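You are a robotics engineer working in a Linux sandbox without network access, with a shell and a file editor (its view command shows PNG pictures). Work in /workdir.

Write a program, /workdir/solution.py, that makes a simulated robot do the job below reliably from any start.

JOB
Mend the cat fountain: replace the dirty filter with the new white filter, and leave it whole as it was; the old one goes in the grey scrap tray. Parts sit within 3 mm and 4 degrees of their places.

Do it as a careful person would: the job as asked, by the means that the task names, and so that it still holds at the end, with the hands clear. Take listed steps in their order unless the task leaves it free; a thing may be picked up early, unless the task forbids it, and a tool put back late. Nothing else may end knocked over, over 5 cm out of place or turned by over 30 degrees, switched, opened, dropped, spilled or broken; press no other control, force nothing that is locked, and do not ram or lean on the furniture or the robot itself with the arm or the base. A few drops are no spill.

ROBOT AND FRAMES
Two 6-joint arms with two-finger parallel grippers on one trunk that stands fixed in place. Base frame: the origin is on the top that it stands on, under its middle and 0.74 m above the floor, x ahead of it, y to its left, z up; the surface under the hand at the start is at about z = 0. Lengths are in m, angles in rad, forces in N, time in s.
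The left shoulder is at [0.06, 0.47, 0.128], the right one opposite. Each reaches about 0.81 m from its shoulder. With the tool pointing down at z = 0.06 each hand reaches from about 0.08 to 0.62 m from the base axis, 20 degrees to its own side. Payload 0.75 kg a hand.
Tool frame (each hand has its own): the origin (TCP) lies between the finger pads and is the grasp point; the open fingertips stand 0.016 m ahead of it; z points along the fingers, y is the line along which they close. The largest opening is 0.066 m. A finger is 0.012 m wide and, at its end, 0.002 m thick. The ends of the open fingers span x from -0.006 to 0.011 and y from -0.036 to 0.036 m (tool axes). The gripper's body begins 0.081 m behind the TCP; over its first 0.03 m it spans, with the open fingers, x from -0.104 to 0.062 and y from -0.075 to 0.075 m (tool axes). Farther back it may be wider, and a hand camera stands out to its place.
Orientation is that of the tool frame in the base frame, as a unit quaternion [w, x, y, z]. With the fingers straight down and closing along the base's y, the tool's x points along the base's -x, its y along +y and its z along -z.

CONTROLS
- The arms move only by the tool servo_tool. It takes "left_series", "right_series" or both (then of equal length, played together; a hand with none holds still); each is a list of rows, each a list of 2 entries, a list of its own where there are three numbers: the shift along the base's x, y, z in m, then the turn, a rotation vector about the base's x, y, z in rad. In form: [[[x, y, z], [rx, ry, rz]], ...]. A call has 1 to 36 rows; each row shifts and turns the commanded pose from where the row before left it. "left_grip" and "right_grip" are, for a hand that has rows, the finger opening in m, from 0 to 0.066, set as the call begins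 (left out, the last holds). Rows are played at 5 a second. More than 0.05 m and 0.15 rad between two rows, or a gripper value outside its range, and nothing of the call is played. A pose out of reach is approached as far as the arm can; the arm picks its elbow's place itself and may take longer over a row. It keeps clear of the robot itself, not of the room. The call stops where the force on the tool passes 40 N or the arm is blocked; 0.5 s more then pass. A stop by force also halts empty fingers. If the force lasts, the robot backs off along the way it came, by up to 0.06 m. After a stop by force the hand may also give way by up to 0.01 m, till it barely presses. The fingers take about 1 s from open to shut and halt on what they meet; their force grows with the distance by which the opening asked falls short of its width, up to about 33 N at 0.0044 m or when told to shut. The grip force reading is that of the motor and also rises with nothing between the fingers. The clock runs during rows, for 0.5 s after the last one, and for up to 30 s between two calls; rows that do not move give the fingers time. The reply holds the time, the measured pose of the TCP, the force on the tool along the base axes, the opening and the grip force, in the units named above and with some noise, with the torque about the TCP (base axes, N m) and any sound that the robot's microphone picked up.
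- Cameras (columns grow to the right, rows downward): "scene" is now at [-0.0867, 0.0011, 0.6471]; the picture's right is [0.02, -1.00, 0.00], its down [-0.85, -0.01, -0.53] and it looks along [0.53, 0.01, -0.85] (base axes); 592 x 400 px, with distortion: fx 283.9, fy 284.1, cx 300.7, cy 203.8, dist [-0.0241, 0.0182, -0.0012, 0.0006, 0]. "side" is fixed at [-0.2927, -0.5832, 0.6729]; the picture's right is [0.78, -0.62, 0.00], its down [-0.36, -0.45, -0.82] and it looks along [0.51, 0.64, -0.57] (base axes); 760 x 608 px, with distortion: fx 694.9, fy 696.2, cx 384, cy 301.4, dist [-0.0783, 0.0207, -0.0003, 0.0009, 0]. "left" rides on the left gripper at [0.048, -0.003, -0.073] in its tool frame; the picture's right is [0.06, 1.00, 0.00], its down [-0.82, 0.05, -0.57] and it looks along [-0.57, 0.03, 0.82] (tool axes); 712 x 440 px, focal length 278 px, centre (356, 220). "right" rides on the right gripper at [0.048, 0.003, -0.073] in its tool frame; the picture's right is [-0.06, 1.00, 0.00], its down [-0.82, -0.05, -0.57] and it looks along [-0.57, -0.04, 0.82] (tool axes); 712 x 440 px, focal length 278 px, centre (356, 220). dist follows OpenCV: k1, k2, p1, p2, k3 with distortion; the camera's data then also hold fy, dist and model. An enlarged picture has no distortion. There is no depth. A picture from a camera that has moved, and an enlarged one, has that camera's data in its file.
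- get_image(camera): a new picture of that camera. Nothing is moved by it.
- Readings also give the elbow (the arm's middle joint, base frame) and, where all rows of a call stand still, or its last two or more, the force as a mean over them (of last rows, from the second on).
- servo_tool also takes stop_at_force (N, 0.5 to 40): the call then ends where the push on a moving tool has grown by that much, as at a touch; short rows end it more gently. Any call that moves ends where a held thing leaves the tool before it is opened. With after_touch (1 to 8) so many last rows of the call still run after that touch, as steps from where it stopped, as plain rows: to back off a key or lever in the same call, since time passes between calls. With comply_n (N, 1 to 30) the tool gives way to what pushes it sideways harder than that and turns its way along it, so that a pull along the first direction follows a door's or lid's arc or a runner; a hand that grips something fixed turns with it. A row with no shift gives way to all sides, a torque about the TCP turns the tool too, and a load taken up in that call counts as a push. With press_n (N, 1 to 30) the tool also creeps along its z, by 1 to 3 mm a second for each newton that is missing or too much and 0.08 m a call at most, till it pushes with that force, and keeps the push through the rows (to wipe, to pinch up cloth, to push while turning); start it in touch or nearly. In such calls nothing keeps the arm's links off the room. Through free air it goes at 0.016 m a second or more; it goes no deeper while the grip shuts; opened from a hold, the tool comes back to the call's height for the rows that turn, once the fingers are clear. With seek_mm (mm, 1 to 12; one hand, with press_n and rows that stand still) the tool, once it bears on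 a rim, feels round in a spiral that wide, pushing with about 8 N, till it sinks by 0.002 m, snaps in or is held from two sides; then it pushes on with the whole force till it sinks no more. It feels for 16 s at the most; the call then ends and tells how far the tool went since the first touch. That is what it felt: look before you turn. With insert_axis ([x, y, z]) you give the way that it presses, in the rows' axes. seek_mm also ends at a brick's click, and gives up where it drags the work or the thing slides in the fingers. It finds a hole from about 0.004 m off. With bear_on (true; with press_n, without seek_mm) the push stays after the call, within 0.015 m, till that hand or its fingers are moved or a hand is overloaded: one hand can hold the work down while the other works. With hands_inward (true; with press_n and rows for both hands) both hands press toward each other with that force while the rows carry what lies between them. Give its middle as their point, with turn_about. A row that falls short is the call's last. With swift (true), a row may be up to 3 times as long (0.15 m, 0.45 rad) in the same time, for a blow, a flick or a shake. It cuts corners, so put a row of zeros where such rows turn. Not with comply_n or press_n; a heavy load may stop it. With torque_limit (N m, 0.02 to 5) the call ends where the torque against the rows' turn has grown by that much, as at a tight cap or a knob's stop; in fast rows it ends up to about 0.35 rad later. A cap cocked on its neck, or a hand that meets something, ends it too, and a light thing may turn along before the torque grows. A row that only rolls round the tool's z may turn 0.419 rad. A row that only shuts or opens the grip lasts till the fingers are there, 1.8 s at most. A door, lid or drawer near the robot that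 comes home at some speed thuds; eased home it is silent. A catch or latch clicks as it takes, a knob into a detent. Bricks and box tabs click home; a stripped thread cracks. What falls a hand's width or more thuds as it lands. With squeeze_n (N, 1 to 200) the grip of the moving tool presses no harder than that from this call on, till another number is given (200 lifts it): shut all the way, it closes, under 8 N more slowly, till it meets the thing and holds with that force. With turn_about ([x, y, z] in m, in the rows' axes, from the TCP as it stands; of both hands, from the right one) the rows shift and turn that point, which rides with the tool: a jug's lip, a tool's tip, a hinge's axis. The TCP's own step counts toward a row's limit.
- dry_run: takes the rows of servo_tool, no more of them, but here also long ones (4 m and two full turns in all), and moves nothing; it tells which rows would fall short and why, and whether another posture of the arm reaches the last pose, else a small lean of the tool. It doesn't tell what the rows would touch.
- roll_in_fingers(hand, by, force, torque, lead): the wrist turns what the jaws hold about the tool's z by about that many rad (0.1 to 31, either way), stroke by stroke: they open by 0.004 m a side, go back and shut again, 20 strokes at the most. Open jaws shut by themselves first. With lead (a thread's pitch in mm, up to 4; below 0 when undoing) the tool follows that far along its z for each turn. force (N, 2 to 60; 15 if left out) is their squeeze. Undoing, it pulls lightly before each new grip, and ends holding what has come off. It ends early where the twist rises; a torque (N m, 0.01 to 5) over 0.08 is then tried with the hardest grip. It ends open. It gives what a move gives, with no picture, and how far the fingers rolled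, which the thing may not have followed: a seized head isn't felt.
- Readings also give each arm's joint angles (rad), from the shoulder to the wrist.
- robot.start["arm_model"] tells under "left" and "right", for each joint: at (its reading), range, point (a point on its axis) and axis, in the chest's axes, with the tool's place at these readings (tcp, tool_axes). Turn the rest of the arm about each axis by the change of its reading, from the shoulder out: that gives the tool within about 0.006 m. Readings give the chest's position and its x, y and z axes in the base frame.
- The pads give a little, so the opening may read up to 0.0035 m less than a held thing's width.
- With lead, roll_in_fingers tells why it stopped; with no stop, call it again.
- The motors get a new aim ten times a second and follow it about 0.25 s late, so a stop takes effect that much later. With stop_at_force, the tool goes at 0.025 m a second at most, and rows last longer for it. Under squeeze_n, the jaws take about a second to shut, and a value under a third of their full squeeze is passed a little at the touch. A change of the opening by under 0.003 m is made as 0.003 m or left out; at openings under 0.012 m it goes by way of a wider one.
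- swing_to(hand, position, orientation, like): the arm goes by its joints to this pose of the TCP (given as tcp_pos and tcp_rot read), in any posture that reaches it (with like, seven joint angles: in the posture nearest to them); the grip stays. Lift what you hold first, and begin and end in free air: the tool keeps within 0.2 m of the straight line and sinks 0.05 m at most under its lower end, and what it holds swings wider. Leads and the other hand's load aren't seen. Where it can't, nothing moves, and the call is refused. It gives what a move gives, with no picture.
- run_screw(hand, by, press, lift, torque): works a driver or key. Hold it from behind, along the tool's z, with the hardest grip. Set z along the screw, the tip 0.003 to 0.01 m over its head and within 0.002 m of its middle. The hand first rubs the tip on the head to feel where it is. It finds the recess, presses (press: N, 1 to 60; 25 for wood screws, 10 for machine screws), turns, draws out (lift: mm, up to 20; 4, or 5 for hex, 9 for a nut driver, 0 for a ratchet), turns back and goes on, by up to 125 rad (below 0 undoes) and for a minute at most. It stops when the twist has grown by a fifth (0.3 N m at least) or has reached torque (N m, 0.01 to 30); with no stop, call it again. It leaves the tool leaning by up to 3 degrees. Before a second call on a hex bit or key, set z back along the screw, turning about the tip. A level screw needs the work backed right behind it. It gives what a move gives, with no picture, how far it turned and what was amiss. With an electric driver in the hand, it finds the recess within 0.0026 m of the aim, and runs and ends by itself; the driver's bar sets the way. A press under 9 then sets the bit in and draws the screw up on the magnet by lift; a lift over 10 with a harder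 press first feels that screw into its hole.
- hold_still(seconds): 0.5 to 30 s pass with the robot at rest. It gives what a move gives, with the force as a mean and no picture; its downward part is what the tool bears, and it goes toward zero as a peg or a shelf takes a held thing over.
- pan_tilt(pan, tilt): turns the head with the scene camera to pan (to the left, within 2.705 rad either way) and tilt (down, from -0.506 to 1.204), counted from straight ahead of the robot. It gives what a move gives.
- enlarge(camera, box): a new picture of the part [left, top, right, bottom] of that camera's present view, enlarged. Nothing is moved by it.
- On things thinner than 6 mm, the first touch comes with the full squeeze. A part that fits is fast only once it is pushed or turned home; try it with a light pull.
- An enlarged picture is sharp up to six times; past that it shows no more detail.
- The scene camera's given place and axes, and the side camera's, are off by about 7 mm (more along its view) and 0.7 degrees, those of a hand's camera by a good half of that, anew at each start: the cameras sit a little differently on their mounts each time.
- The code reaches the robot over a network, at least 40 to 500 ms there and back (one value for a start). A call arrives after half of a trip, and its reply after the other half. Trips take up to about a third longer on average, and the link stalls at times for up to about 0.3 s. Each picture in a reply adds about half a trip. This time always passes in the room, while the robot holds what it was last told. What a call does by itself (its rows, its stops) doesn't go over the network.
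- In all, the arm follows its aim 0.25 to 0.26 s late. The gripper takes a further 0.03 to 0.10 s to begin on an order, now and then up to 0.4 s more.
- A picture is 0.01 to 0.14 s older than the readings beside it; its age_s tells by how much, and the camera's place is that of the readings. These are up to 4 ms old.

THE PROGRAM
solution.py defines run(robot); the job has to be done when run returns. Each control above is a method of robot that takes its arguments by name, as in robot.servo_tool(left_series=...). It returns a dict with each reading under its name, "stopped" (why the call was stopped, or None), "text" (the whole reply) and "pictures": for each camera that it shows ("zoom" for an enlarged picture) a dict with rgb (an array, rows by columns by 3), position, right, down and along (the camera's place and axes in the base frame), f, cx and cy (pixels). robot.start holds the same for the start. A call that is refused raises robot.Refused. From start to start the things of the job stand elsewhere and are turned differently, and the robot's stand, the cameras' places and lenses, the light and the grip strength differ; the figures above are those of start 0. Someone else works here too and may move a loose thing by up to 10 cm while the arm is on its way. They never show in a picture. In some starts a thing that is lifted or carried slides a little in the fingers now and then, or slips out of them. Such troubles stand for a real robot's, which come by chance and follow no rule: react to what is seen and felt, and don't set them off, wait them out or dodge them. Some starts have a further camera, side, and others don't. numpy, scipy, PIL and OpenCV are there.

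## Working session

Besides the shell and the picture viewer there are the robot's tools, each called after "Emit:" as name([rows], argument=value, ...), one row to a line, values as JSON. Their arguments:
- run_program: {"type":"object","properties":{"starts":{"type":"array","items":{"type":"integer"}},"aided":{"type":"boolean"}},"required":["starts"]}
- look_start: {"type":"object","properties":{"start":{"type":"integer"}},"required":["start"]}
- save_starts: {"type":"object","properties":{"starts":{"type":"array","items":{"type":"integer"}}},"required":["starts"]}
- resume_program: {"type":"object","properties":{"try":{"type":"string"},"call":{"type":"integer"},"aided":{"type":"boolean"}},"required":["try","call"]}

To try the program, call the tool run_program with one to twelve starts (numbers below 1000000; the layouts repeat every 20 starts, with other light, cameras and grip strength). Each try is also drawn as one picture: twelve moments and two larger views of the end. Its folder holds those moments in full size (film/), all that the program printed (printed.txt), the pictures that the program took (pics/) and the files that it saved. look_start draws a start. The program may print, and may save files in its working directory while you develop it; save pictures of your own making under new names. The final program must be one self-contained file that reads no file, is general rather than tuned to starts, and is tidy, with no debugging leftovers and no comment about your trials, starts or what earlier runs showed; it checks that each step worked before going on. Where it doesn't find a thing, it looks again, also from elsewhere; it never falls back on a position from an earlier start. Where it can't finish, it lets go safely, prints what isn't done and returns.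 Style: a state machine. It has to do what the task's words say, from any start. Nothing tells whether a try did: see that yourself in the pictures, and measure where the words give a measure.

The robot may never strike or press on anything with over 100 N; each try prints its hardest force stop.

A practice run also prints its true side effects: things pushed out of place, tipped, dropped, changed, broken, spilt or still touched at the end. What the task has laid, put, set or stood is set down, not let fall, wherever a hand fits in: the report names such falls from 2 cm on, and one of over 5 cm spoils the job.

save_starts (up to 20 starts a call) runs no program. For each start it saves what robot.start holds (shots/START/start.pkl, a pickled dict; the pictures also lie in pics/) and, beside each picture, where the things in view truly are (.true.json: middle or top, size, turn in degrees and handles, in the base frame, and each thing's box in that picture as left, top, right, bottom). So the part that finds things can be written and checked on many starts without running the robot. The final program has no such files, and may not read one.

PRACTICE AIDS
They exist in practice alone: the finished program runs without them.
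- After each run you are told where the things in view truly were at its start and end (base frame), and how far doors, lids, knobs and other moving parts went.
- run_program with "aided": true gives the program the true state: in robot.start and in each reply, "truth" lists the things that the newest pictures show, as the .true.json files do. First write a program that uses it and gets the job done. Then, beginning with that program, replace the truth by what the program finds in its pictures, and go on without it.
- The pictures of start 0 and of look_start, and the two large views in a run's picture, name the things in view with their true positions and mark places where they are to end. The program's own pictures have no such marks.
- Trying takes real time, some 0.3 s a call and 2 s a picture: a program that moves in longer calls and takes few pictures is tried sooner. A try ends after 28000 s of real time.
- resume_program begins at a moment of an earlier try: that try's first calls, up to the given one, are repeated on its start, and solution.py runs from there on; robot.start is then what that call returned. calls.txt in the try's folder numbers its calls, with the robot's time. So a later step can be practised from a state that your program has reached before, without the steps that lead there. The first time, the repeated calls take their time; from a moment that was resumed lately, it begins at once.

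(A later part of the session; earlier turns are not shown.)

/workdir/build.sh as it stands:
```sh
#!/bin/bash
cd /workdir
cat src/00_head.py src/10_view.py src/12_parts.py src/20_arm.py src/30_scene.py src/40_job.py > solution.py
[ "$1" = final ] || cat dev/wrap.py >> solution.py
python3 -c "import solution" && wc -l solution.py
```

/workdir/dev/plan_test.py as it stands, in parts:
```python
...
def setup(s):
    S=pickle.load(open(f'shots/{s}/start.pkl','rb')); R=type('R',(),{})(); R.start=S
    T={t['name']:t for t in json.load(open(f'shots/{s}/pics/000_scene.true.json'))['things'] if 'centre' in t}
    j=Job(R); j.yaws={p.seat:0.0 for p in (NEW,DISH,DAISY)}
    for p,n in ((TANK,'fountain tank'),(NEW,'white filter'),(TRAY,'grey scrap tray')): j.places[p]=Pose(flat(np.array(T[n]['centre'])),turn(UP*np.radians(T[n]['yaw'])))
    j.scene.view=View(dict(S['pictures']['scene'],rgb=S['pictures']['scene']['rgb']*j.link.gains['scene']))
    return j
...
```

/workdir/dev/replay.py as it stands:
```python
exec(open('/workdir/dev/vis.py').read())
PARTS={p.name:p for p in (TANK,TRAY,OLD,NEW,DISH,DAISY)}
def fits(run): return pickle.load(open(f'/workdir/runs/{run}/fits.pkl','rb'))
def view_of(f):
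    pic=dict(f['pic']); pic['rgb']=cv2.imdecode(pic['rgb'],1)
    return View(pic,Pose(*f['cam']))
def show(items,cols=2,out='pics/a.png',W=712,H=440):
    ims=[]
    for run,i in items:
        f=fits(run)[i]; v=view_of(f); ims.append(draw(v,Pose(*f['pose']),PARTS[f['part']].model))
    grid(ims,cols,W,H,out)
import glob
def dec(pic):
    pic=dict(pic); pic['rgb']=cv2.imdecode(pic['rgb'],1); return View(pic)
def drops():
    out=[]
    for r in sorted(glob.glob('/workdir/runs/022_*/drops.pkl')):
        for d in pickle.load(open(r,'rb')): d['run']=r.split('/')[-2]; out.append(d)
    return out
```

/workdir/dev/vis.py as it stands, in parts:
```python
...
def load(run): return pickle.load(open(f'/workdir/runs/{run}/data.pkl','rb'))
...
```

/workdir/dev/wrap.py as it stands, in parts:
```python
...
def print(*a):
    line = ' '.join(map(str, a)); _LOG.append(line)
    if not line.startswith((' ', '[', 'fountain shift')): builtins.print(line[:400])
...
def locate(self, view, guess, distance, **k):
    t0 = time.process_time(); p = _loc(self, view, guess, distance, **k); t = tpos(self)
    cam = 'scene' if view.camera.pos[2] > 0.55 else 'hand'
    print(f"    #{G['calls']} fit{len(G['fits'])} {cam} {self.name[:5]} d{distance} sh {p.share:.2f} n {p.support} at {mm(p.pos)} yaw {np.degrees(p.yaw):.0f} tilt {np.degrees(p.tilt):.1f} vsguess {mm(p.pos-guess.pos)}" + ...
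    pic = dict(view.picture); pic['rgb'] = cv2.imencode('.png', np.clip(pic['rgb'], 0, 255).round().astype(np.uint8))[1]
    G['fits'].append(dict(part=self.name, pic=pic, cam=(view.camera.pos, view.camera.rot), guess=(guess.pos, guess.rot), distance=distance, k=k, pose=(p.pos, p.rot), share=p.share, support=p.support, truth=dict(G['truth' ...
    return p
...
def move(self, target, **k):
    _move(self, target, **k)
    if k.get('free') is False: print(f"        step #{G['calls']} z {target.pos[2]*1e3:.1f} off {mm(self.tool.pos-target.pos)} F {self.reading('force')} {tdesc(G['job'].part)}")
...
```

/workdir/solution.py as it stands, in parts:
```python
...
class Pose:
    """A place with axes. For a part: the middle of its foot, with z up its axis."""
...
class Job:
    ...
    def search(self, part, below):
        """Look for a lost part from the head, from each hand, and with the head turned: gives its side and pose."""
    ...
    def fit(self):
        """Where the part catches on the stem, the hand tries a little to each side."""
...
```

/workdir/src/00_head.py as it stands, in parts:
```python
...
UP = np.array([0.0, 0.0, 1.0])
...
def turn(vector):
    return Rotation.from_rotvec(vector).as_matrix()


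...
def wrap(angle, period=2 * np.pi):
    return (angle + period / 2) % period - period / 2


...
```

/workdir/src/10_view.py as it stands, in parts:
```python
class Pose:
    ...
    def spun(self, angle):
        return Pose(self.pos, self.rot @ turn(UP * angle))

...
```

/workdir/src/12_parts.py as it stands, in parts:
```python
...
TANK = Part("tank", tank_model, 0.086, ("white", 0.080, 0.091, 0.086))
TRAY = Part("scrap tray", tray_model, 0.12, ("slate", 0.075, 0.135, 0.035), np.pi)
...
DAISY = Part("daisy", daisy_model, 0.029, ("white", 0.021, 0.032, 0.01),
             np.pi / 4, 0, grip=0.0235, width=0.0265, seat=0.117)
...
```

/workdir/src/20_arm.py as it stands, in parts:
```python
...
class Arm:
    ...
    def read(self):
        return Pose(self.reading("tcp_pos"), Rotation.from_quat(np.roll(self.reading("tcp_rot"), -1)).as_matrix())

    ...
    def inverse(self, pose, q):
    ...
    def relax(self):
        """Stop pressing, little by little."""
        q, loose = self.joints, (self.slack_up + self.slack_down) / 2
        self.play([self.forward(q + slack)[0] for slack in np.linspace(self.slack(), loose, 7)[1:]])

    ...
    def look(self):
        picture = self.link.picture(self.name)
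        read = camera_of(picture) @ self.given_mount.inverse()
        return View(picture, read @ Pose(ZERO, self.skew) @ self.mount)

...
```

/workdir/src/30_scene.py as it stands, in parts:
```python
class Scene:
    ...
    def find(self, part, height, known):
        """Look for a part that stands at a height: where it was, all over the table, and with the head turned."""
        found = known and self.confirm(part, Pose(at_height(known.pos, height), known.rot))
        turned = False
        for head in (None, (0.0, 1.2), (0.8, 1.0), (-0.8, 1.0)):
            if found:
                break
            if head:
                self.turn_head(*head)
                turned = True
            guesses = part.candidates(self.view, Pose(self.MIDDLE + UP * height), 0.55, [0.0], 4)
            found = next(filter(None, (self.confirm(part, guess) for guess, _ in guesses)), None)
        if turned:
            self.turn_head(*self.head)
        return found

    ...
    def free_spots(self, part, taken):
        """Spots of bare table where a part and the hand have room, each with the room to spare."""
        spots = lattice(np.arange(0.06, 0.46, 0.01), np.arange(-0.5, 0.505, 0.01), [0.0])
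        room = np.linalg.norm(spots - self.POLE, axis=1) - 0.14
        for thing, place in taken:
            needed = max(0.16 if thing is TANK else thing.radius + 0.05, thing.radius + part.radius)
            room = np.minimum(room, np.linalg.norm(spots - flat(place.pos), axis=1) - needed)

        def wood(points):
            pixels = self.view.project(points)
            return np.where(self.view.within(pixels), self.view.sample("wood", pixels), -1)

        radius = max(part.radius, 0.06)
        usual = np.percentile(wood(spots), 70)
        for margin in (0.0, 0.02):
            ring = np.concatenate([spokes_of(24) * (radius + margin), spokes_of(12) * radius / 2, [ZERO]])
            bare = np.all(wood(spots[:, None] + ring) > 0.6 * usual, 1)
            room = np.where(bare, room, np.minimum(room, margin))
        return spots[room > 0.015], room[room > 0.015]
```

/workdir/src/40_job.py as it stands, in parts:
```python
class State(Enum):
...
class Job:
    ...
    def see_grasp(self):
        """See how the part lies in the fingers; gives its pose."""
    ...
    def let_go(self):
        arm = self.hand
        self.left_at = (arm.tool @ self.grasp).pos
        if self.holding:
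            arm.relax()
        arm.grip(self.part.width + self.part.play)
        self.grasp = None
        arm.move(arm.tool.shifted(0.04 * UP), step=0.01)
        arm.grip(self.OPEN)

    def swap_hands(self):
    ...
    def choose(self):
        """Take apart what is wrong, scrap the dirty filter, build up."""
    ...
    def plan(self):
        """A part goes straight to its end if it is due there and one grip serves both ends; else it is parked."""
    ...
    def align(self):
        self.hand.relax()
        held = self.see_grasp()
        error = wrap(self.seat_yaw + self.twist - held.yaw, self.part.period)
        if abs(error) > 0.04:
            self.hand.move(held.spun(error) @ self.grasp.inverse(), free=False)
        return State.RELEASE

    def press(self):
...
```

```bash
cd /workdir; cp -r src dev/src_041; cat > dev/clear_test.py <<'EOF'
import sys
sys.argv=['x','none']
exec(open('/workdir/dev/plan_test.py').read())
for s in range(20):
    j=setup(s); out=[]
    L=[t for t in json.load(open(f'shots/{s}/pics/000_scene.true.json'))['things'] if t['name']=='leaflet']
    tank=j.places[TANK]; back=turn(UP*(tank.yaw+np.pi/2))[:,0]
    try:
        for k in range(9):
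            if j.choose() is State.END: break
            st=j.plan()
            if j.errand is State.PARK:
                d=j.goal.pos-tank.pos; x,y=d@back-0.1965,abs(d@np.cross(UP,back))-0.21
                gap=np.hypot(min(x,0),max(y,0))-j.part.radius
                out.append(f"{j.part.name[:5]} {j.hand.name[0]}{np.degrees(j.lean):.0f} {j.goal.pos[:2]} gap {gap*1e3:.0f}")
            if j.part in j.stack: j.stack.remove(j.part)
            j.places.pop(j.part,None)
            if j.errand is State.PARK: j.places[j.part]=j.goal
            elif j.errand is State.SCRAP: j.places[j.part]=j.places[TRAY]
            else: j.stack.append(j.part); j.clicked=j.part is DAISY
    except Setback as e: out.append(str(e))
    print(s,' | '.join(out))
EOF
python3 dev/clear_test.py | grep -v "^The f" > /tmp/old.txt; cat /tmp/old.txt
python3 - <<'EOF'
def sub(f,a,b):
    s=open(f).read(); assert s.count(a)==1,(f,a,s.count(a)); open(f,'w').write(s.replace(a,b))
sub('src/30_scene.py','for margin in (0.0, 0.02):','for margin in (0.012, 0.03):')
sub('src/30_scene.py','UP * height), 0.55, [0.0], 4)','UP * height), 0.65, [0.0], 4)')
sub('src/40_job.py','''        self.hand.relax()
        held = self.see_grasp()
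        error = wrap(self.seat_yaw + self.twist - held.yaw, self.part.period)
        if abs(error) > 0.04:
            self.hand.move(held.spun(error) @ self.grasp.inverse(), free=False)
        return State.RELEASE
''','''        arm = self.hand
        arm.relax()
        held = arm.tool @ self.grasp
        seen = self.part.locate(arm.look(), held, 0.004, height_spread=0.002)
        error = wrap(self.seat_yaw + self.twist - seen.yaw, self.part.period)
        if seen.share > 0.5 and abs(error) > 0.04:
            arm.move(held.spun(error) @ self.grasp.inverse(), free=False)
        return State.RELEASE
''')
EOF
./build.sh final; echo; python3 dev/clear_test.py | grep -v "^The f" > /tmp/new.txt; diff /tmp/old.txt /tmp/new.txt | grep ">"
```

```text
0 daisy r15 [ 0.15 -0.1 ] gap 258 | dish l15 [0.06 0.18] gap 295
1 daisy r15 [ 0.14 -0.14] gap 302 | dish l15 [0.1  0.16] gap 264
2 daisy r15 [ 0.15 -0.14] gap 275 | dish l15 [0.12 0.15] gap 298
3 daisy l15 [ 0.31 -0.03] gap 24 | dish l15 [0.42 0.48] gap 109
4 daisy r15 [ 0.09 -0.16] gap 284 | dish l15 [0.11 0.17] gap 254
5 daisy l15 [0.16 0.13] gap 324 | dish r15 [ 0.14 -0.13] gap 278
6 daisy r22 [ 0.17 -0.08] gap 257 | dish l15 [0.07 0.19] gap 296
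7 daisy l15 [0.3  0.26] gap 57 | dish l15 [0.06 0.16] gap 253
8 daisy r22 [0.3  0.07] gap 68 | dish r15 [ 0.06 -0.22] gap 275
9 daisy l6 [0.19 0.  ] gap 200 | dish l15 [0.35 0.5 ] gap 51 | dirty l15 [0.31 0.02] gap 48
10 daisy l15 [0.13 0.15] gap 235 | dish r15 [ 0.09 -0.17] gap 294
11 daisy l15 [0.15 0.12] gap 219 | dish r15 [ 0.06 -0.19] gap 300
12 daisy l15 [0.06 0.23] gap 331 | dish l15 [0.36 0.43] gap 18 | dirty l6 [0.34 0.02] gap 8
13 daisy r15 [ 0.17 -0.11] gap 181 | dish l15 [0.06 0.22] gap 285
14 daisy r15 [ 0.16 -0.1 ] gap 262 | dish l15 [0.08 0.15] gap 293
15 daisy r15 [ 0.16 -0.13] gap 236 | dish l15 [0.08 0.17] gap 305
16 daisy r15 [ 0.15 -0.11] gap 161 | dish l15 [0.06 0.22] gap 271
17 daisy r15 [ 0.14 -0.14] gap 318 | dish l15 [0.09 0.17] gap 245
18 daisy r15 [ 0.14 -0.14] gap 307 | dish l15 [0.13 0.14] gap 269
19 daisy l15 [0.31 0.11] gap 79 | dish r15 [ 0.06 -0.18] gap 314
1453 solution.py

> 0 daisy r15 [ 0.16 -0.1 ] gap 248 | dish l15 [0.06 0.18] gap 295
> 3 daisy r22 [ 0.06 -0.16] gap 261 | dish l15 [0.43 0.49] gap 120
> 7 daisy l15 [0.29 0.25] gap 69 | dish l15 [0.06 0.16] gap 253
> 8 daisy r15 [ 0.06 -0.22] gap 332 | dish l22 [0.31 0.19] gap 27
> 9 daisy l6 [0.19 0.  ] gap 200 | dish l15 [0.35 0.5 ] gap 51 | dirty l15 [0.34 0.03] gap 18
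> 11 daisy l15 [0.12 0.15] gap 245 | dish r15 [ 0.06 -0.19] gap 300
> 12 daisy l15 [0.06 0.23] gap 331 | dish l15 [0.35 0.44] gap 32 | dirty l22 [ 0.09 -0.14] gap 261
> 16 daisy r15 [ 0.15 -0.11] gap 161 | dish l15 [0.07 0.23] gap 264
> 17 daisy r15 [ 0.14 -0.14] gap 318 | dish l15 [0.08 0.17] gap 255
```

```bash
cd /workdir; sed -i 's/for margin in (0.012, 0.03):/for margin in (0.012, 0.02, 0.03):/' src/30_scene.py; ./build.sh final; python3 dev/clear_test.py | grep -v "^The f" > /tmp/new.txt; diff /tmp/old.txt /tmp/new.txt | grep ">"; cat dev/moved_test.py | head -50; nproc
```

```text
1453 solution.py
> 3 daisy r22 [ 0.06 -0.16] gap 261 | dish l15 [0.43 0.49] gap 120
> 8 daisy r15 [ 0.06 -0.22] gap 332 | dish l22 [0.31 0.19] gap 27
> 11 daisy l15 [0.12 0.15] gap 245 | dish r15 [ 0.06 -0.19] gap 300
> 12 daisy l15 [0.06 0.23] gap 331 | dish l15 [0.35 0.44] gap 32 | dirty l22 [ 0.09 -0.14] gap 261
> 17 daisy r15 [ 0.14 -0.14] gap 318 | dish l15 [0.08 0.17] gap 255
import sys; sys.argv=[sys.argv[0],'x']+sys.argv[1:]
exec(open('/workdir/dev/plan_test.py').read())
import copy as cp, collections, builtins
def print(*a,**k):
    if not str(a[0]).startswith(("The fountain","Not done")): builtins.print(*a,**k)
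N=int(sys.argv[2]); LAY=[int(a) for a in sys.argv[3:]] or range(20)
rng=np.random.default_rng(0)
def apply(j):
    if j.part in j.stack: j.stack.remove(j.part)
    j.places.pop(j.part,None)
    if j.errand is State.PARK: j.places[j.part]=j.goal
    elif j.errand is State.SCRAP: j.places[j.part]=j.places[TRAY]
    else: j.stack.append(j.part); j.clicked=j.part is DAISY
def desc(j): return f"{j.part.name[:5]}>{j.errand.name[0]} {j.hand.name[0]}{np.degrees(j.lean):.0f} sw{np.degrees(j.swerve):.0f}"+(f" {j.goal.pos[:2]}" if j.errand is State.PARK else '')
def free(j,part,p):
    if p[0]<0.0 or np.linalg.norm(p-Scene.POLE)<part.radius+0.035: return False
    for t,q in j.places.items():
        if t is part: continue
        if t is TRAY:
            if np.linalg.norm(np.maximum(np.abs(p-q.pos)[:2]-0.092,0))<part.radius+0.005: return False
        elif np.linalg.norm(flat(p-q.pos))<t.radius+part.radius+0.005: return False
    d=p-j.places[TANK].pos
    if d[0]+part.radius>0.2 and abs(d[1])<0.21+part.radius: return False
    return all(a.distance_to(p)>0.075+part.radius for a in j.arms)
tot=collections.Counter()
for s in LAY:
    j=setup(s); j.yaws={p.seat:0.0 for p in (NEW,DISH,DAISY)}
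    while j.choose() is not State.END:
        if j.part not in j.stack:
            part=j.part; base=j.places[part]; n=0
            while n<N:
                a=rng.uniform(0,6.283); p=base.pos+rng.uniform(0.04,0.1)*np.array([np.cos(a),np.sin(a),0])
                if not free(j,part,p): continue
                n+=1; k=cp.copy(j); k.places=dict(j.places); k.stack=list(j.stack); k.places[part]=Pose(p,turn(UP*rng.uniform(0,6.28))); out=[]; res='ok'; crowd=0; picks=0
                try:
                    while k.choose() is not State.END:
                        if k.plan() is State.GIVE_UP: res='loop'; break
                        if k.part is part:
                            pl=k.place_of(part); picks+=1
                            crowd=max(crowd,k.crowding(k.grip_pose(pl,k.hand.heading_to(pl.pos)+k.swerve,k.lean)))
                        out.append(desc(k)); apply(k)
                except Setback as e: res=str(e)[:22]
                tot[res]+=1; tot[f'picks{picks}']+=1; tot['crowd']+=crowd>0.003
                if res!='ok' or crowd>0.01: print(s,part.name,p[:2].round(3),'tank',j.places[TANK].pos[:2],res,'crowd %.3f'%crowd,' | '.join(out[:3]),flush=True)
        j.plan(); apply(j)
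print(dict(tot))
2
```

```bash
cd /workdir; (timeout 560 python3 dev/moved_test.py 10 0 1 2 3 4 5 6 7 8 9 > /tmp/m1.txt 2>&1 &  timeout 560 python3 dev/moved_test.py 10 10 11 12 13 14 15 16 17 18 19 > /tmp/m2.txt 2>&1; wait); cut -c1-210 /tmp/m1.txt /tmp/m2.txt | tail -30
```

```text
3 daisy [ 0.05 -0.07] tank [0.19 0.11] ok crowd 0.109 daisy>P r22 sw15 [ 0.06 -0.16] | daisy>F r22 sw-3
3 daisy [ 0.02 -0.1 ] tank [0.19 0.11] ok crowd 0.054 daisy>P r22 sw0 [ 0.06 -0.16] | daisy>F r22 sw-3
4 daisy [ 0.09 -0.06] tank [ 0.23 -0.  ] ok crowd 0.018 daisy>P r38 sw30 [0.08 0.17] | daisy>F l15 sw-21
7 white filter [0.06 0.33] tank [0.22 0.06] the white filter is ou crowd 0.000 
8 white filter [0.06 0.1 ] tank [ 0.22 -0.11] ok crowd 0.053 white>P l22 sw-15 [0.07 0.22] | white>F l22 sw-22 | dish>F l22 sw-2
{'ok': 309, 'picks1': 283, 'crowd': np.int64(4), 'picks2': 26, 'the white filter is ou': 1, 'picks0': 1}
12 dirty filter [ 0.05 -0.1 ] tank [0.22 0.15] ok crowd 0.053 dirty>P r22 sw0 [ 0.06 -0.18] | dirty>S r15 sw0 | white>F l6 sw28
12 dirty filter [ 0.03 -0.1 ] tank [0.22 0.15] ok crowd 0.053 dirty>P r22 sw-15 [ 0.06 -0.18] | dirty>S r15 sw0 | white>F l6 sw28
12 white filter [0.18 0.4 ] tank [0.22 0.15] the white filter is ou crowd 0.000 
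14 daisy [ 0.08 -0.04] tank [0.26 0.06] ok crowd 0.041 daisy>P r38 sw30 [0.08 0.17] | daisy>F l15 sw-21
16 daisy [ 0.11 -0.04] tank [0.19 0.07] ok crowd 0.040 daisy>P r-14 sw-105 [ 0.06 -0.18] | daisy>F r15 sw1
16 daisy [ 0.08 -0.09] tank [0.19 0.07] ok crowd 0.054 daisy>P r22 sw15 [ 0.15 -0.11] | daisy>F r15 sw15
{'ok': 309, 'picks1': 283, 'crowd': np.int64(5), 'picks2': 26, 'the white filter is ou': 1, 'picks0': 1}
```

```bash
cd /workdir; python3 - <<'EOF'
exec(open('/workdir/dev/replay.py').read())
import re
out=[]
for d in sorted(glob.glob('runs/034_*')+glob.glob('runs/043_*')):
    try: L=open(d+'/log.txt').read().split('\n'); F=fits(d[5:])
    except Exception as e: print(d,e); continue
    for a,b in zip(L,L[1:]):
        m=re.search(r'fit(\d+) hand',b)
        if '] ALIGN' in a and m:
            f=F[int(m.group(1))]; p=PARTS[f['part']]; v=view_of(f); g=Pose(*f['guess'])
            s=p.locate(v,g,0.004,height_spread=0.002)
            ty=np.radians(f['truth'][{'dish':'teal dish'}.get(p.name,p.name)]['yaw']-90)
            e=lambda q: np.degrees(wrap(q.yaw-ty,p.period))
            out.append(f"{d[-6:]} {p.name[:5]} sh {s.share:.2f} off {np.linalg.norm(s.pos-g.pos)*1e3:.1f} yaw err new {e(s):.1f} old {e(Pose(*f['pose'])):.1f} guess {e(g):.1f}")
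print('\n'.join(o for o in out if 'white' in o)); print('\n'.join([o for o in out if 'dish' in o][:6]))
EOF
awk 'length>120' solution.py
```

```text
runs/034_start208 [Errno 2] No such file or directory: '/workdir/runs/034_start208/fits.pkl'
runs/034_start49 [Errno 2] No such file or directory: '/workdir/runs/034_start49/fits.pkl'
art104 white sh 0.77 off 1.0 yaw err new 28.2 old 28.2 guess 26.4
tart40 white sh 0.75 off 0.4 yaw err new 27.7 old 27.7 guess 27.1
tart41 white sh 0.75 off 1.2 yaw err new 29.4 old 29.4 guess -29.5
tart42 white sh 0.79 off 0.5 yaw err new -29.4 old -29.4 guess -29.3
tart43 white sh 0.76 off 0.5 yaw err new 28.3 old 28.2 guess 28.0
tart44 white sh 0.74 off 0.3 yaw err new 28.2 old 28.2 guess 27.1
tart45 white sh 0.83 off 0.3 yaw err new 29.6 old 29.6 guess 26.2
tart46 white sh 0.81 off 0.4 yaw err new -29.0 old -29.0 guess -29.3
tart47 white sh 0.77 off 0.6 yaw err new 25.1 old 25.1 guess 25.9
tart48 white sh 0.71 off 0.6 yaw err new -28.4 old -28.4 guess -28.0
art309 white sh 0.81 off 0.5 yaw err new -29.6 old -29.6 guess 29.7
art312 white sh 0.77 off 0.6 yaw err new -25.0 old -25.0 guess -25.3
art319 white sh 0.74 off 6.3 yaw err new 28.2 old 26.9 guess -27.0
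art332 white sh 0.80 off 0.6 yaw err new -24.8 old -24.8 guess -25.8
art104 dish sh 0.95 off 0.2 yaw err new -1.8 old -1.8 guess -3.4
tart40 dish sh 0.96 off 0.4 yaw err new -1.5 old -1.5 guess -1.9
tart41 dish sh 0.95 off 3.0 yaw err new -0.0 old -0.0 guess 6.5
tart42 dish sh 0.96 off 0.5 yaw err new -0.1 old -0.1 guess -0.6
tart43 dish sh 0.94 off 0.3 yaw err new -1.1 old -1.1 guess -1.4
tart44 dish sh 0.96 off 0.5 yaw err new -1.3 old -1.3 guess -2.0
```

```bash
cd /workdir; ./build.sh final; cp solution.py dev/final_045.py; grep -c "development wrapper" solution.py
```

```text
1453 solution.py
0
```

Emit:
run_program(starts=[403,408,411,412,417,409,419,407,400,404,416,415])

```text
start 403: the program ran to its end; ended at 561 s after 382 calls; force stops 0; side effects: none; picture: runs/045_start403/film.png
truly, at the start (base frame, m): fountain tank middle [0.187, 0.108, 0.064], turned -99.0 degrees; white filter middle [0.288, 0.334, 0.016], turned -92.0 degrees; teal dish middle [0.187, 0.108, 0.098], turned -99.0 degrees; daisy spout middle [0.187, 0.108, 0.131], turned -99.0 degrees; scrap top [0.25, -0.215, 0.004], turned -90.0 degrees; leaflet middle [0.477, 0.06, 0.133], turned -99.0 degrees; grey scrap tray middle [0.25, -0.215, 0.018], turned -90.0 degrees
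truly, at the end (base frame, m): fountain tank middle [0.186, 0.109, 0.064], turned -99.0 degrees; white filter middle [0.187, 0.11, 0.069], turned -158.0 degrees; teal dish middle [0.186, 0.11, 0.098], turned -113.0 degrees; daisy spout middle [0.186, 0.109, 0.131], turned -99.0 degrees; dirty filter middle [0.25, -0.212, 0.02], turned -117.0 degrees; scrap top [0.251, -0.215, 0.004], turned -90.0 degrees; grey scrap tray middle [0.251, -0.215, 0.018], turned -90.0 degrees
The fountain is whole with the white filter in it, and the dirty one is in the scrap tray.

start 408: the program ran to its end; ended at 669 s after 427 calls; force stops 0; side effects: none; picture: runs/045_start408/film.png
truly, at the start (base frame, m): fountain tank middle [0.216, -0.113, 0.064], turned -85.0 degrees; white filter middle [0.142, 0.1, 0.016], turned -112.0 degrees; teal dish middle [0.216, -0.113, 0.098], turned -85.0 degrees; daisy spout middle [0.216, -0.113, 0.131], turned -85.0 degrees; scrap top [0.286, -0.392, 0.004], turned -90.0 degrees; grey scrap tray middle [0.286, -0.392, 0.018], turned -90.0 degrees; leaflet middle [0.508, -0.087, 0.133], turned -85.0 degrees
truly, at the end (base frame, m): fountain tank middle [0.216, -0.116, 0.064], turned -86.0 degrees; white filter middle [0.216, -0.116, 0.069], turned -85.0 degrees; teal dish middle [0.216, -0.116, 0.098], turned -117.0 degrees; daisy spout middle [0.216, -0.116, 0.131], turned -85.0 degrees; dirty filter middle [0.288, -0.395, 0.02], turned -136.0 degrees; scrap top [0.286, -0.392, 0.004], turned -90.0 degrees; grey scrap tray middle [0.286, -0.392, 0.018], turned -90.0 degrees
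The fountain is whole with the white filter in it, and the dirty one is in the scrap tray.

start 411: the program ran to its end; ended at 625 s after 414 calls; force stops 0; side effects: none; picture: runs/045_start411/film.png
truly, at the start (base frame, m): fountain tank middle [0.231, -0.06, 0.064], turned -81.0 degrees; white filter middle [0.255, 0.217, 0.016], turned -79.0 degrees; teal dish middle [0.231, -0.06, 0.098], turned -81.0 degrees; daisy spout middle [0.231, -0.06, 0.131], turned -81.0 degrees; scrap top [0.286, -0.321, 0.004], turned -90.0 degrees; leaflet middle [0.521, -0.015, 0.133], turned -81.0 degrees; grey scrap tray middle [0.286, -0.321, 0.018], turned -90.0 degrees
truly, at the end (base frame, m): fountain tank middle [0.231, -0.06, 0.064], turned -81.0 degrees; white filter middle [0.232, -0.06, 0.069], turned -83.0 degrees; teal dish middle [0.231, -0.06, 0.098], turned -94.0 degrees; daisy spout middle [0.231, -0.06, 0.131], turned -81.0 degrees; dirty filter middle [0.287, -0.319, 0.02], turned -118.0 degrees; scrap top [0.286, -0.321, 0.004], turned -90.0 degrees; grey scrap tray middle [0.286, -0.321, 0.018], turned -90.0 degrees
TAKE: the white filter is not where it was
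The fountain is whole with the white filter in it, and the dirty one is in the scrap tray.

start 412: the program ran to its end; ended at 687 s after 429 calls; force stops 0; side effects: none; picture: runs/045_start412/film.png
truly, at the start (base frame, m): fountain tank middle [0.22, 0.151, 0.064], turned -93.0 degrees; white filter middle [0.187, 0.347, 0.016], turned -106.0 degrees; teal dish middle [0.22, 0.151, 0.098], turned -93.0 degrees; daisy spout middle [0.22, 0.151, 0.131], turned -93.0 degrees; scrap top [0.286, -0.179, 0.004], turned -90.0 degrees; leaflet middle [0.513, 0.138, 0.133], turned -93.0 degrees; grey scrap tray middle [0.286, -0.179, 0.018], turned -90.0 degrees
truly, at the end (base frame, m): fountain tank middle [0.22, 0.152, 0.064], turned -92.0 degrees; white filter middle [0.219, 0.151, 0.069], turned -153.0 degrees; teal dish middle [0.219, 0.151, 0.098], turned -94.0 degrees; daisy spout middle [0.22, 0.152, 0.131], turned -92.0 degrees; dirty filter middle [0.29, -0.18, 0.02], turned -149.0 degrees; scrap top [0.286, -0.179, 0.004], turned -90.0 degrees; grey scrap tray middle [0.286, -0.179, 0.018], turned -90.0 degrees; leaflet middle [0.513, 0.138, 0.133], turned -93.0 degrees
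The fountain is whole with the white filter in it, and the dirty one is in the scrap tray.

start 417: the program ran to its end; ended at 616 s after 417 calls; force stops 0; side effects: none; picture: runs/045_start417/film.png
truly, at the start (base frame, m): fountain tank middle [0.259, 0.024, 0.064], turned -78.0 degrees; white filter middle [0.26, 0.252, 0.016], turned -123.0 degrees; teal dish middle [0.259, 0.024, 0.098], turned -78.0 degrees; daisy spout middle [0.259, 0.024, 0.131], turned -78.0 degrees; scrap top [0.321, -0.286, 0.004], turned -90.0 degrees; leaflet middle [0.547, 0.083, 0.133], turned -78.0 degrees; grey scrap tray middle [0.321, -0.286, 0.018], turned -90.0 degrees
truly, at the end (base frame, m): fountain tank middle [0.259, 0.024, 0.064], turned -78.0 degrees; white filter middle [0.26, 0.024, 0.069], turned -138.0 degrees; teal dish middle [0.26, 0.024, 0.098], turned -79.0 degrees; daisy spout middle [0.259, 0.024, 0.131], turned -77.0 degrees; dirty filter middle [0.322, -0.284, 0.02], turned -114.0 degrees; scrap top [0.321, -0.286, 0.004], turned -90.0 degrees; grey scrap tray middle [0.321, -0.286, 0.018], turned -90.0 degrees
TAKE: the daisy is not where it was
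The fountain is whole with the white filter in it, and the dirty one is in the scrap tray.

start 409: the program ran to its end; ended at 700 s after 432 calls; force stops 0; side effects: none; picture: runs/045_start409/film.png
truly, at the start (base frame, m): fountain tank middle [0.226, 0.179, 0.064], turned -91.0 degrees; white filter middle [0.276, 0.326, 0.016], turned -90.0 degrees; teal dish middle [0.226, 0.179, 0.098], turned -91.0 degrees; daisy spout middle [0.226, 0.179, 0.131], turned -91.0 degrees; scrap top [0.286, -0.179, 0.004], turned -90.0 degrees; leaflet middle [0.52, 0.175, 0.133], turned -91.0 degrees; grey scrap tray middle [0.286, -0.179, 0.018], turned -90.0 degrees
truly, at the end (base frame, m): fountain tank middle [0.226, 0.18, 0.064], turned -91.0 degrees; white filter middle [0.227, 0.179, 0.069], turned -90.0 degrees; teal dish middle [0.227, 0.179, 0.098], turned -76.0 degrees; daisy spout middle [0.226, 0.18, 0.131], turned -91.0 degrees; dirty filter middle [0.286, -0.176, 0.02], turned -96.0 degrees; scrap top [0.286, -0.179, 0.004], turned -90.0 degrees; grey scrap tray middle [0.286, -0.179, 0.018], turned -90.0 degrees; leaflet middle [0.52, 0.175, 0.133], turned -91.0 degrees
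The fountain is whole with the white filter in it, and the dirty one is in the scrap tray.

start 419: the program ran to its end; ended at 608 s after 382 calls; force stops 0; side effects: none; picture: runs/045_start419/film.png
truly, at the start (base frame, m): fountain tank middle [0.25, -0.08, 0.064], turned -81.0 degrees; white filter middle [0.142, 0.118, 0.016], turned -80.0 degrees; teal dish middle [0.25, -0.08, 0.098], turned -81.0 degrees; daisy spout middle [0.25, -0.08, 0.131], turned -81.0 degrees; scrap top [0.286, -0.392, 0.004], turned -90.0 degrees; grey scrap tray middle [0.286, -0.392, 0.018], turned -90.0 degrees; leaflet middle [0.54, -0.036, 0.133], turned -81.0 degrees
truly, at the end (base frame, m): fountain tank middle [0.25, -0.08, 0.064], turned -81.0 degrees; white filter middle [0.25, -0.079, 0.069], turned -82.0 degrees; teal dish middle [0.25, -0.079, 0.098], turned -80.0 degrees; daisy spout middle [0.25, -0.08, 0.131], turned -83.0 degrees; dirty filter middle [0.286, -0.388, 0.02], turned -126.0 degrees; scrap top [0.286, -0.392, 0.004], turned -90.0 degrees; grey scrap tray middle [0.286, -0.392, 0.018], turned -90.0 degrees
The fountain is whole with the white filter in it, and the dirty one is in the scrap tray.

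start 407: the program ran to its end; ended at 638 s after 391 calls; force stops 0; side effects: none; picture: runs/045_start407/film.png
truly, at the start (base frame, m): fountain tank middle [0.22, 0.06, 0.064], turned -81.0 degrees; white filter middle [0.15, 0.297, 0.016], turned -76.0 degrees; teal dish middle [0.22, 0.06, 0.098], turned -81.0 degrees; daisy spout middle [0.22, 0.06, 0.131], turned -81.0 degrees; scrap top [0.25, -0.215, 0.004], turned -90.0 degrees; grey scrap tray middle [0.25, -0.215, 0.018], turned -90.0 degrees; leaflet middle [0.51, 0.107, 0.133], turned -81.0 degrees
truly, at the end (base frame, m): fountain tank middle [0.22, 0.056, 0.064], turned -83.0 degrees; white filter middle [0.221, 0.056, 0.069], turned -81.0 degrees; teal dish middle [0.22, 0.056, 0.098], turned -105.0 degrees; daisy spout middle [0.22, 0.056, 0.131], turned -83.0 degrees; dirty filter middle [0.251, -0.212, 0.02], turned -102.0 degrees; scrap top [0.25, -0.215, 0.004], turned -90.0 degrees; grey scrap tray middle [0.25, -0.215, 0.018], turned -90.0 degrees; leaflet middle [0.51, 0.107, 0.133], turned -81.0 degrees
The fountain is whole with the white filter in it, and the dirty one is in the scrap tray.

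start 400: the program ran to its end; ended at 698 s after 383 calls; force stops 0; side effects: none; picture: runs/045_start400/film.png
truly, at the start (base frame, m): fountain tank middle [0.243, 0.066, 0.064], turned -91.0 degrees; white filter middle [0.285, 0.265, 0.016], turned -62.0 degrees; teal dish middle [0.243, 0.066, 0.098], turned -91.0 degrees; daisy spout middle [0.243, 0.066, 0.131], turned -91.0 degrees; scrap top [0.286, -0.25, 0.004], turned -90.0 degrees; leaflet middle [0.536, 0.062, 0.133], turned -91.0 degrees; grey scrap tray middle [0.286, -0.25, 0.018], turned -90.0 degrees
truly, at the end (base frame, m): fountain tank middle [0.243, 0.065, 0.064], turned -91.0 degrees; white filter middle [0.243, 0.065, 0.069], turned -90.0 degrees; teal dish middle [0.242, 0.065, 0.098], turned -77.0 degrees; daisy spout middle [0.243, 0.065, 0.131], turned -92.0 degrees; dirty filter middle [0.282, -0.249, 0.02], turned -113.0 degrees; scrap top [0.286, -0.25, 0.004], turned -90.0 degrees; grey scrap tray middle [0.286, -0.25, 0.018], turned -90.0 degrees
The fountain is whole with the white filter in it, and the dirty one is in the scrap tray.

start 404: the program ran to its end; ended at 572 s after 388 calls; force stops 0; side effects: none; picture: runs/045_start404/film.png
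truly, at the start (base frame, m): fountain tank middle [0.23, -0.004, 0.064], turned -98.0 degrees; white filter middle [0.323, 0.201, 0.016], turned -98.0 degrees; teal dish middle [0.23, -0.004, 0.098], turned -98.0 degrees; daisy spout middle [0.23, -0.004, 0.131], turned -98.0 degrees; scrap top [0.25, -0.286, 0.004], turned -90.0 degrees; grey scrap tray middle [0.25, -0.286, 0.018], turned -90.0 degrees; leaflet middle [0.521, -0.044, 0.133], turned -98.0 degrees
truly, at the end (base frame, m): fountain tank middle [0.23, -0.004, 0.064], turned -98.0 degrees; white filter middle [0.231, -0.005, 0.069], turned -97.0 degrees; teal dish middle [0.231, -0.005, 0.098], turned -96.0 degrees; daisy spout middle [0.23, -0.004, 0.131], turned -97.0 degrees; dirty filter middle [0.252, -0.284, 0.02], turned -120.0 degrees; scrap top [0.25, -0.286, 0.004], turned -90.0 degrees; grey scrap tray middle [0.25, -0.286, 0.018], turned -90.0 degrees
The fountain is whole with the white filter in it, and the dirty one is in the scrap tray.

start 416: the program ran to its end; ended at 596 s after 385 calls; force stops 0; side effects: none; picture: runs/045_start416/film.png
truly, at the start (base frame, m): fountain tank middle [0.189, 0.073, 0.064], turned -104.0 degrees; white filter middle [0.272, 0.237, 0.016], turned -75.0 degrees; teal dish middle [0.189, 0.073, 0.098], turned -104.0 degrees; daisy spout middle [0.189, 0.073, 0.131], turned -104.0 degrees; scrap top [0.25, -0.286, 0.004], turned -90.0 degrees; leaflet middle [0.474, 0.004, 0.133], turned -104.0 degrees; grey scrap tray middle [0.25, -0.286, 0.018], turned -90.0 degrees
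truly, at the end (base frame, m): fountain tank middle [0.189, 0.073, 0.064], turned -104.0 degrees; white filter middle [0.189, 0.072, 0.069], turned -103.0 degrees; teal dish middle [0.189, 0.072, 0.098], turned -102.0 degrees; daisy spout middle [0.189, 0.073, 0.131], turned -104.0 degrees; dirty filter middle [0.248, -0.283, 0.02], turned -132.0 degrees; scrap top [0.25, -0.286, 0.004], turned -90.0 degrees; grey scrap tray middle [0.25, -0.286, 0.018], turned -90.0 degrees
The fountain is whole with the white filter in it, and the dirty one is in the scrap tray.

start 415: the program ran to its end; ended at 651 s after 382 calls; force stops 0; side effects: none; picture: runs/045_start415/film.png
truly, at the start (base frame, m): fountain tank middle [0.258, 0.048, 0.064], turned -99.0 degrees; white filter middle [0.311, 0.219, 0.016], turned -90.0 degrees; teal dish middle [0.258, 0.048, 0.098], turned -99.0 degrees; daisy spout middle [0.258, 0.048, 0.131], turned -99.0 degrees; scrap top [0.321, -0.286, 0.004], turned -90.0 degrees; leaflet middle [0.548, 0.004, 0.133], turned -99.0 degrees; grey scrap tray middle [0.321, -0.286, 0.018], turned -90.0 degrees
truly, at the end (base frame, m): fountain tank middle [0.258, 0.048, 0.064], turned -99.0 degrees; white filter middle [0.258, 0.048, 0.069], turned -98.0 degrees; teal dish middle [0.257, 0.048, 0.098], turned -98.0 degrees; daisy spout middle [0.258, 0.048, 0.131], turned -99.0 degrees; dirty filter middle [0.319, -0.282, 0.02], turned -130.0 degrees; scrap top [0.321, -0.286, 0.004], turned -90.0 degrees; grey scrap tray middle [0.321, -0.286, 0.018], turned -90.0 degrees
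The fountain is whole with the white filter in it, and the dirty one is in the scrap tray.
```

```bash
cd /workdir; ./build.sh
```

```text
1564 solution.py
```

Emit:
run_program(starts=[407,400,409,411], aided=true)

```text
start 407: the program ran to its end; ended at 639 s after 390 calls; force stops 0; side effects: none; picture: runs/046_start407/film.png
truly, at the start (base frame, m): fountain tank middle [0.22, 0.06, 0.064], turned -81.0 degrees; white filter middle [0.15, 0.297, 0.016], turned -76.0 degrees; teal dish middle [0.22, 0.06, 0.098], turned -81.0 degrees; daisy spout middle [0.22, 0.06, 0.131], turned -81.0 degrees; scrap top [0.25, -0.215, 0.004], turned -90.0 degrees; grey scrap tray middle [0.25, -0.215, 0.018], turned -90.0 degrees; leaflet middle [0.51, 0.107, 0.133], turned -81.0 degrees
truly, at the end (base frame, m): fountain tank middle [0.221, 0.057, 0.064], turned -83.0 degrees; white filter middle [0.221, 0.056, 0.069], turned -83.0 degrees; teal dish middle [0.221, 0.056, 0.098], turned -84.0 degrees; daisy spout middle [0.221, 0.057, 0.131], turned -83.0 degrees; dirty filter middle [0.25, -0.211, 0.02], turned -103.0 degrees; scrap top [0.25, -0.215, 0.004], turned -90.0 degrees; grey scrap tray middle [0.25, -0.215, 0.018], turned -90.0 degrees; leaflet middle [0.51, 0.107, 0.133], turned -81.0 degrees
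The fountain is whole with the white filter in it, and the dirty one is in the scrap tray.

start 400: the program ran to its end; ended at 904 s after 494 calls; force stops 1, the hardest at 40 N; side effects: none; picture: runs/046_start400/film.png
truly, at the start (base frame, m): fountain tank middle [0.243, 0.066, 0.064], turned -91.0 degrees; white filter middle [0.285, 0.265, 0.016], turned -62.0 degrees; teal dish middle [0.243, 0.066, 0.098], turned -91.0 degrees; daisy spout middle [0.243, 0.066, 0.131], turned -91.0 degrees; scrap top [0.286, -0.25, 0.004], turned -90.0 degrees; leaflet middle [0.536, 0.062, 0.133], turned -91.0 degrees; grey scrap tray middle [0.286, -0.25, 0.018], turned -90.0 degrees
truly, at the end (base frame, m): fountain tank middle [0.243, 0.064, 0.064], turned -91.0 degrees; white filter middle [0.243, 0.064, 0.069], turned -91.0 degrees; teal dish middle [0.243, 0.063, 0.098], turned -106.0 degrees; daisy spout middle [0.243, 0.064, 0.131], turned -93.0 degrees; dirty filter middle [0.29, -0.253, 0.02], turned -114.0 degrees; scrap top [0.286, -0.25, 0.004], turned -90.0 degrees; grey scrap tray middle [0.286, -0.25, 0.018], turned -90.0 degrees
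ALIGN: the left arm stopped in row 6 (left hand): the force on the tool passed its limit at 40 N (the readings are from after the stop); the commanded pose is now the measured one
The fountain is whole with the white filter in it, and the dirty one is in the scrap tray.

start 409: the program ran to its end; ended at 710 s after 432 calls; force stops 0; side effects: none; picture: runs/046_start409/film.png
truly, at the start (base frame, m): fountain tank middle [0.226, 0.179, 0.064], turned -91.0 degrees; white filter middle [0.276, 0.326, 0.016], turned -90.0 degrees; teal dish middle [0.226, 0.179, 0.098], turned -91.0 degrees; daisy spout middle [0.226, 0.179, 0.131], turned -91.0 degrees; scrap top [0.286, -0.179, 0.004], turned -90.0 degrees; leaflet middle [0.52, 0.175, 0.133], turned -91.0 degrees; grey scrap tray middle [0.286, -0.179, 0.018], turned -90.0 degrees
truly, at the end (base frame, m): fountain tank middle [0.225, 0.181, 0.064], turned -91.0 degrees; white filter middle [0.226, 0.181, 0.069], turned -88.0 degrees; teal dish middle [0.225, 0.181, 0.098], turned -90.0 degrees; daisy spout middle [0.225, 0.181, 0.131], turned -46.0 degrees; dirty filter middle [0.287, -0.175, 0.02], turned -93.0 degrees; scrap top [0.286, -0.179, 0.004], turned -90.0 degrees; grey scrap tray middle [0.286, -0.179, 0.018], turned -90.0 degrees; leaflet middle [0.52, 0.175, 0.133], turned -91.0 degrees
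The fountain is whole with the white filter in it, and the dirty one is in the scrap tray.

start 411: the program ran to its end; ended at 583 s after 379 calls; force stops 0; side effects: none; picture: runs/046_start411/film.png
truly, at the start (base frame, m): fountain tank middle [0.231, -0.06, 0.064], turned -81.0 degrees; white filter middle [0.255, 0.217, 0.016], turned -79.0 degrees; teal dish middle [0.231, -0.06, 0.098], turned -81.0 degrees; daisy spout middle [0.231, -0.06, 0.131], turned -81.0 degrees; scrap top [0.286, -0.321, 0.004], turned -90.0 degrees; leaflet middle [0.521, -0.015, 0.133], turned -81.0 degrees; grey scrap tray middle [0.286, -0.321, 0.018], turned -90.0 degrees
truly, at the end (base frame, m): fountain tank middle [0.231, -0.06, 0.064], turned -81.0 degrees; white filter middle [0.231, -0.059, 0.069], turned -82.0 degrees; teal dish middle [0.232, -0.059, 0.098], turned -81.0 degrees; daisy spout middle [0.231, -0.06, 0.131], turned -81.0 degrees; dirty filter middle [0.288, -0.319, 0.02], turned -118.0 degrees; scrap top [0.286, -0.321, 0.004], turned -90.0 degrees; grey scrap tray middle [0.286, -0.321, 0.018], turned -90.0 degrees
The fountain is whole with the white filter in it, and the dirty one is in the scrap tray.
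```

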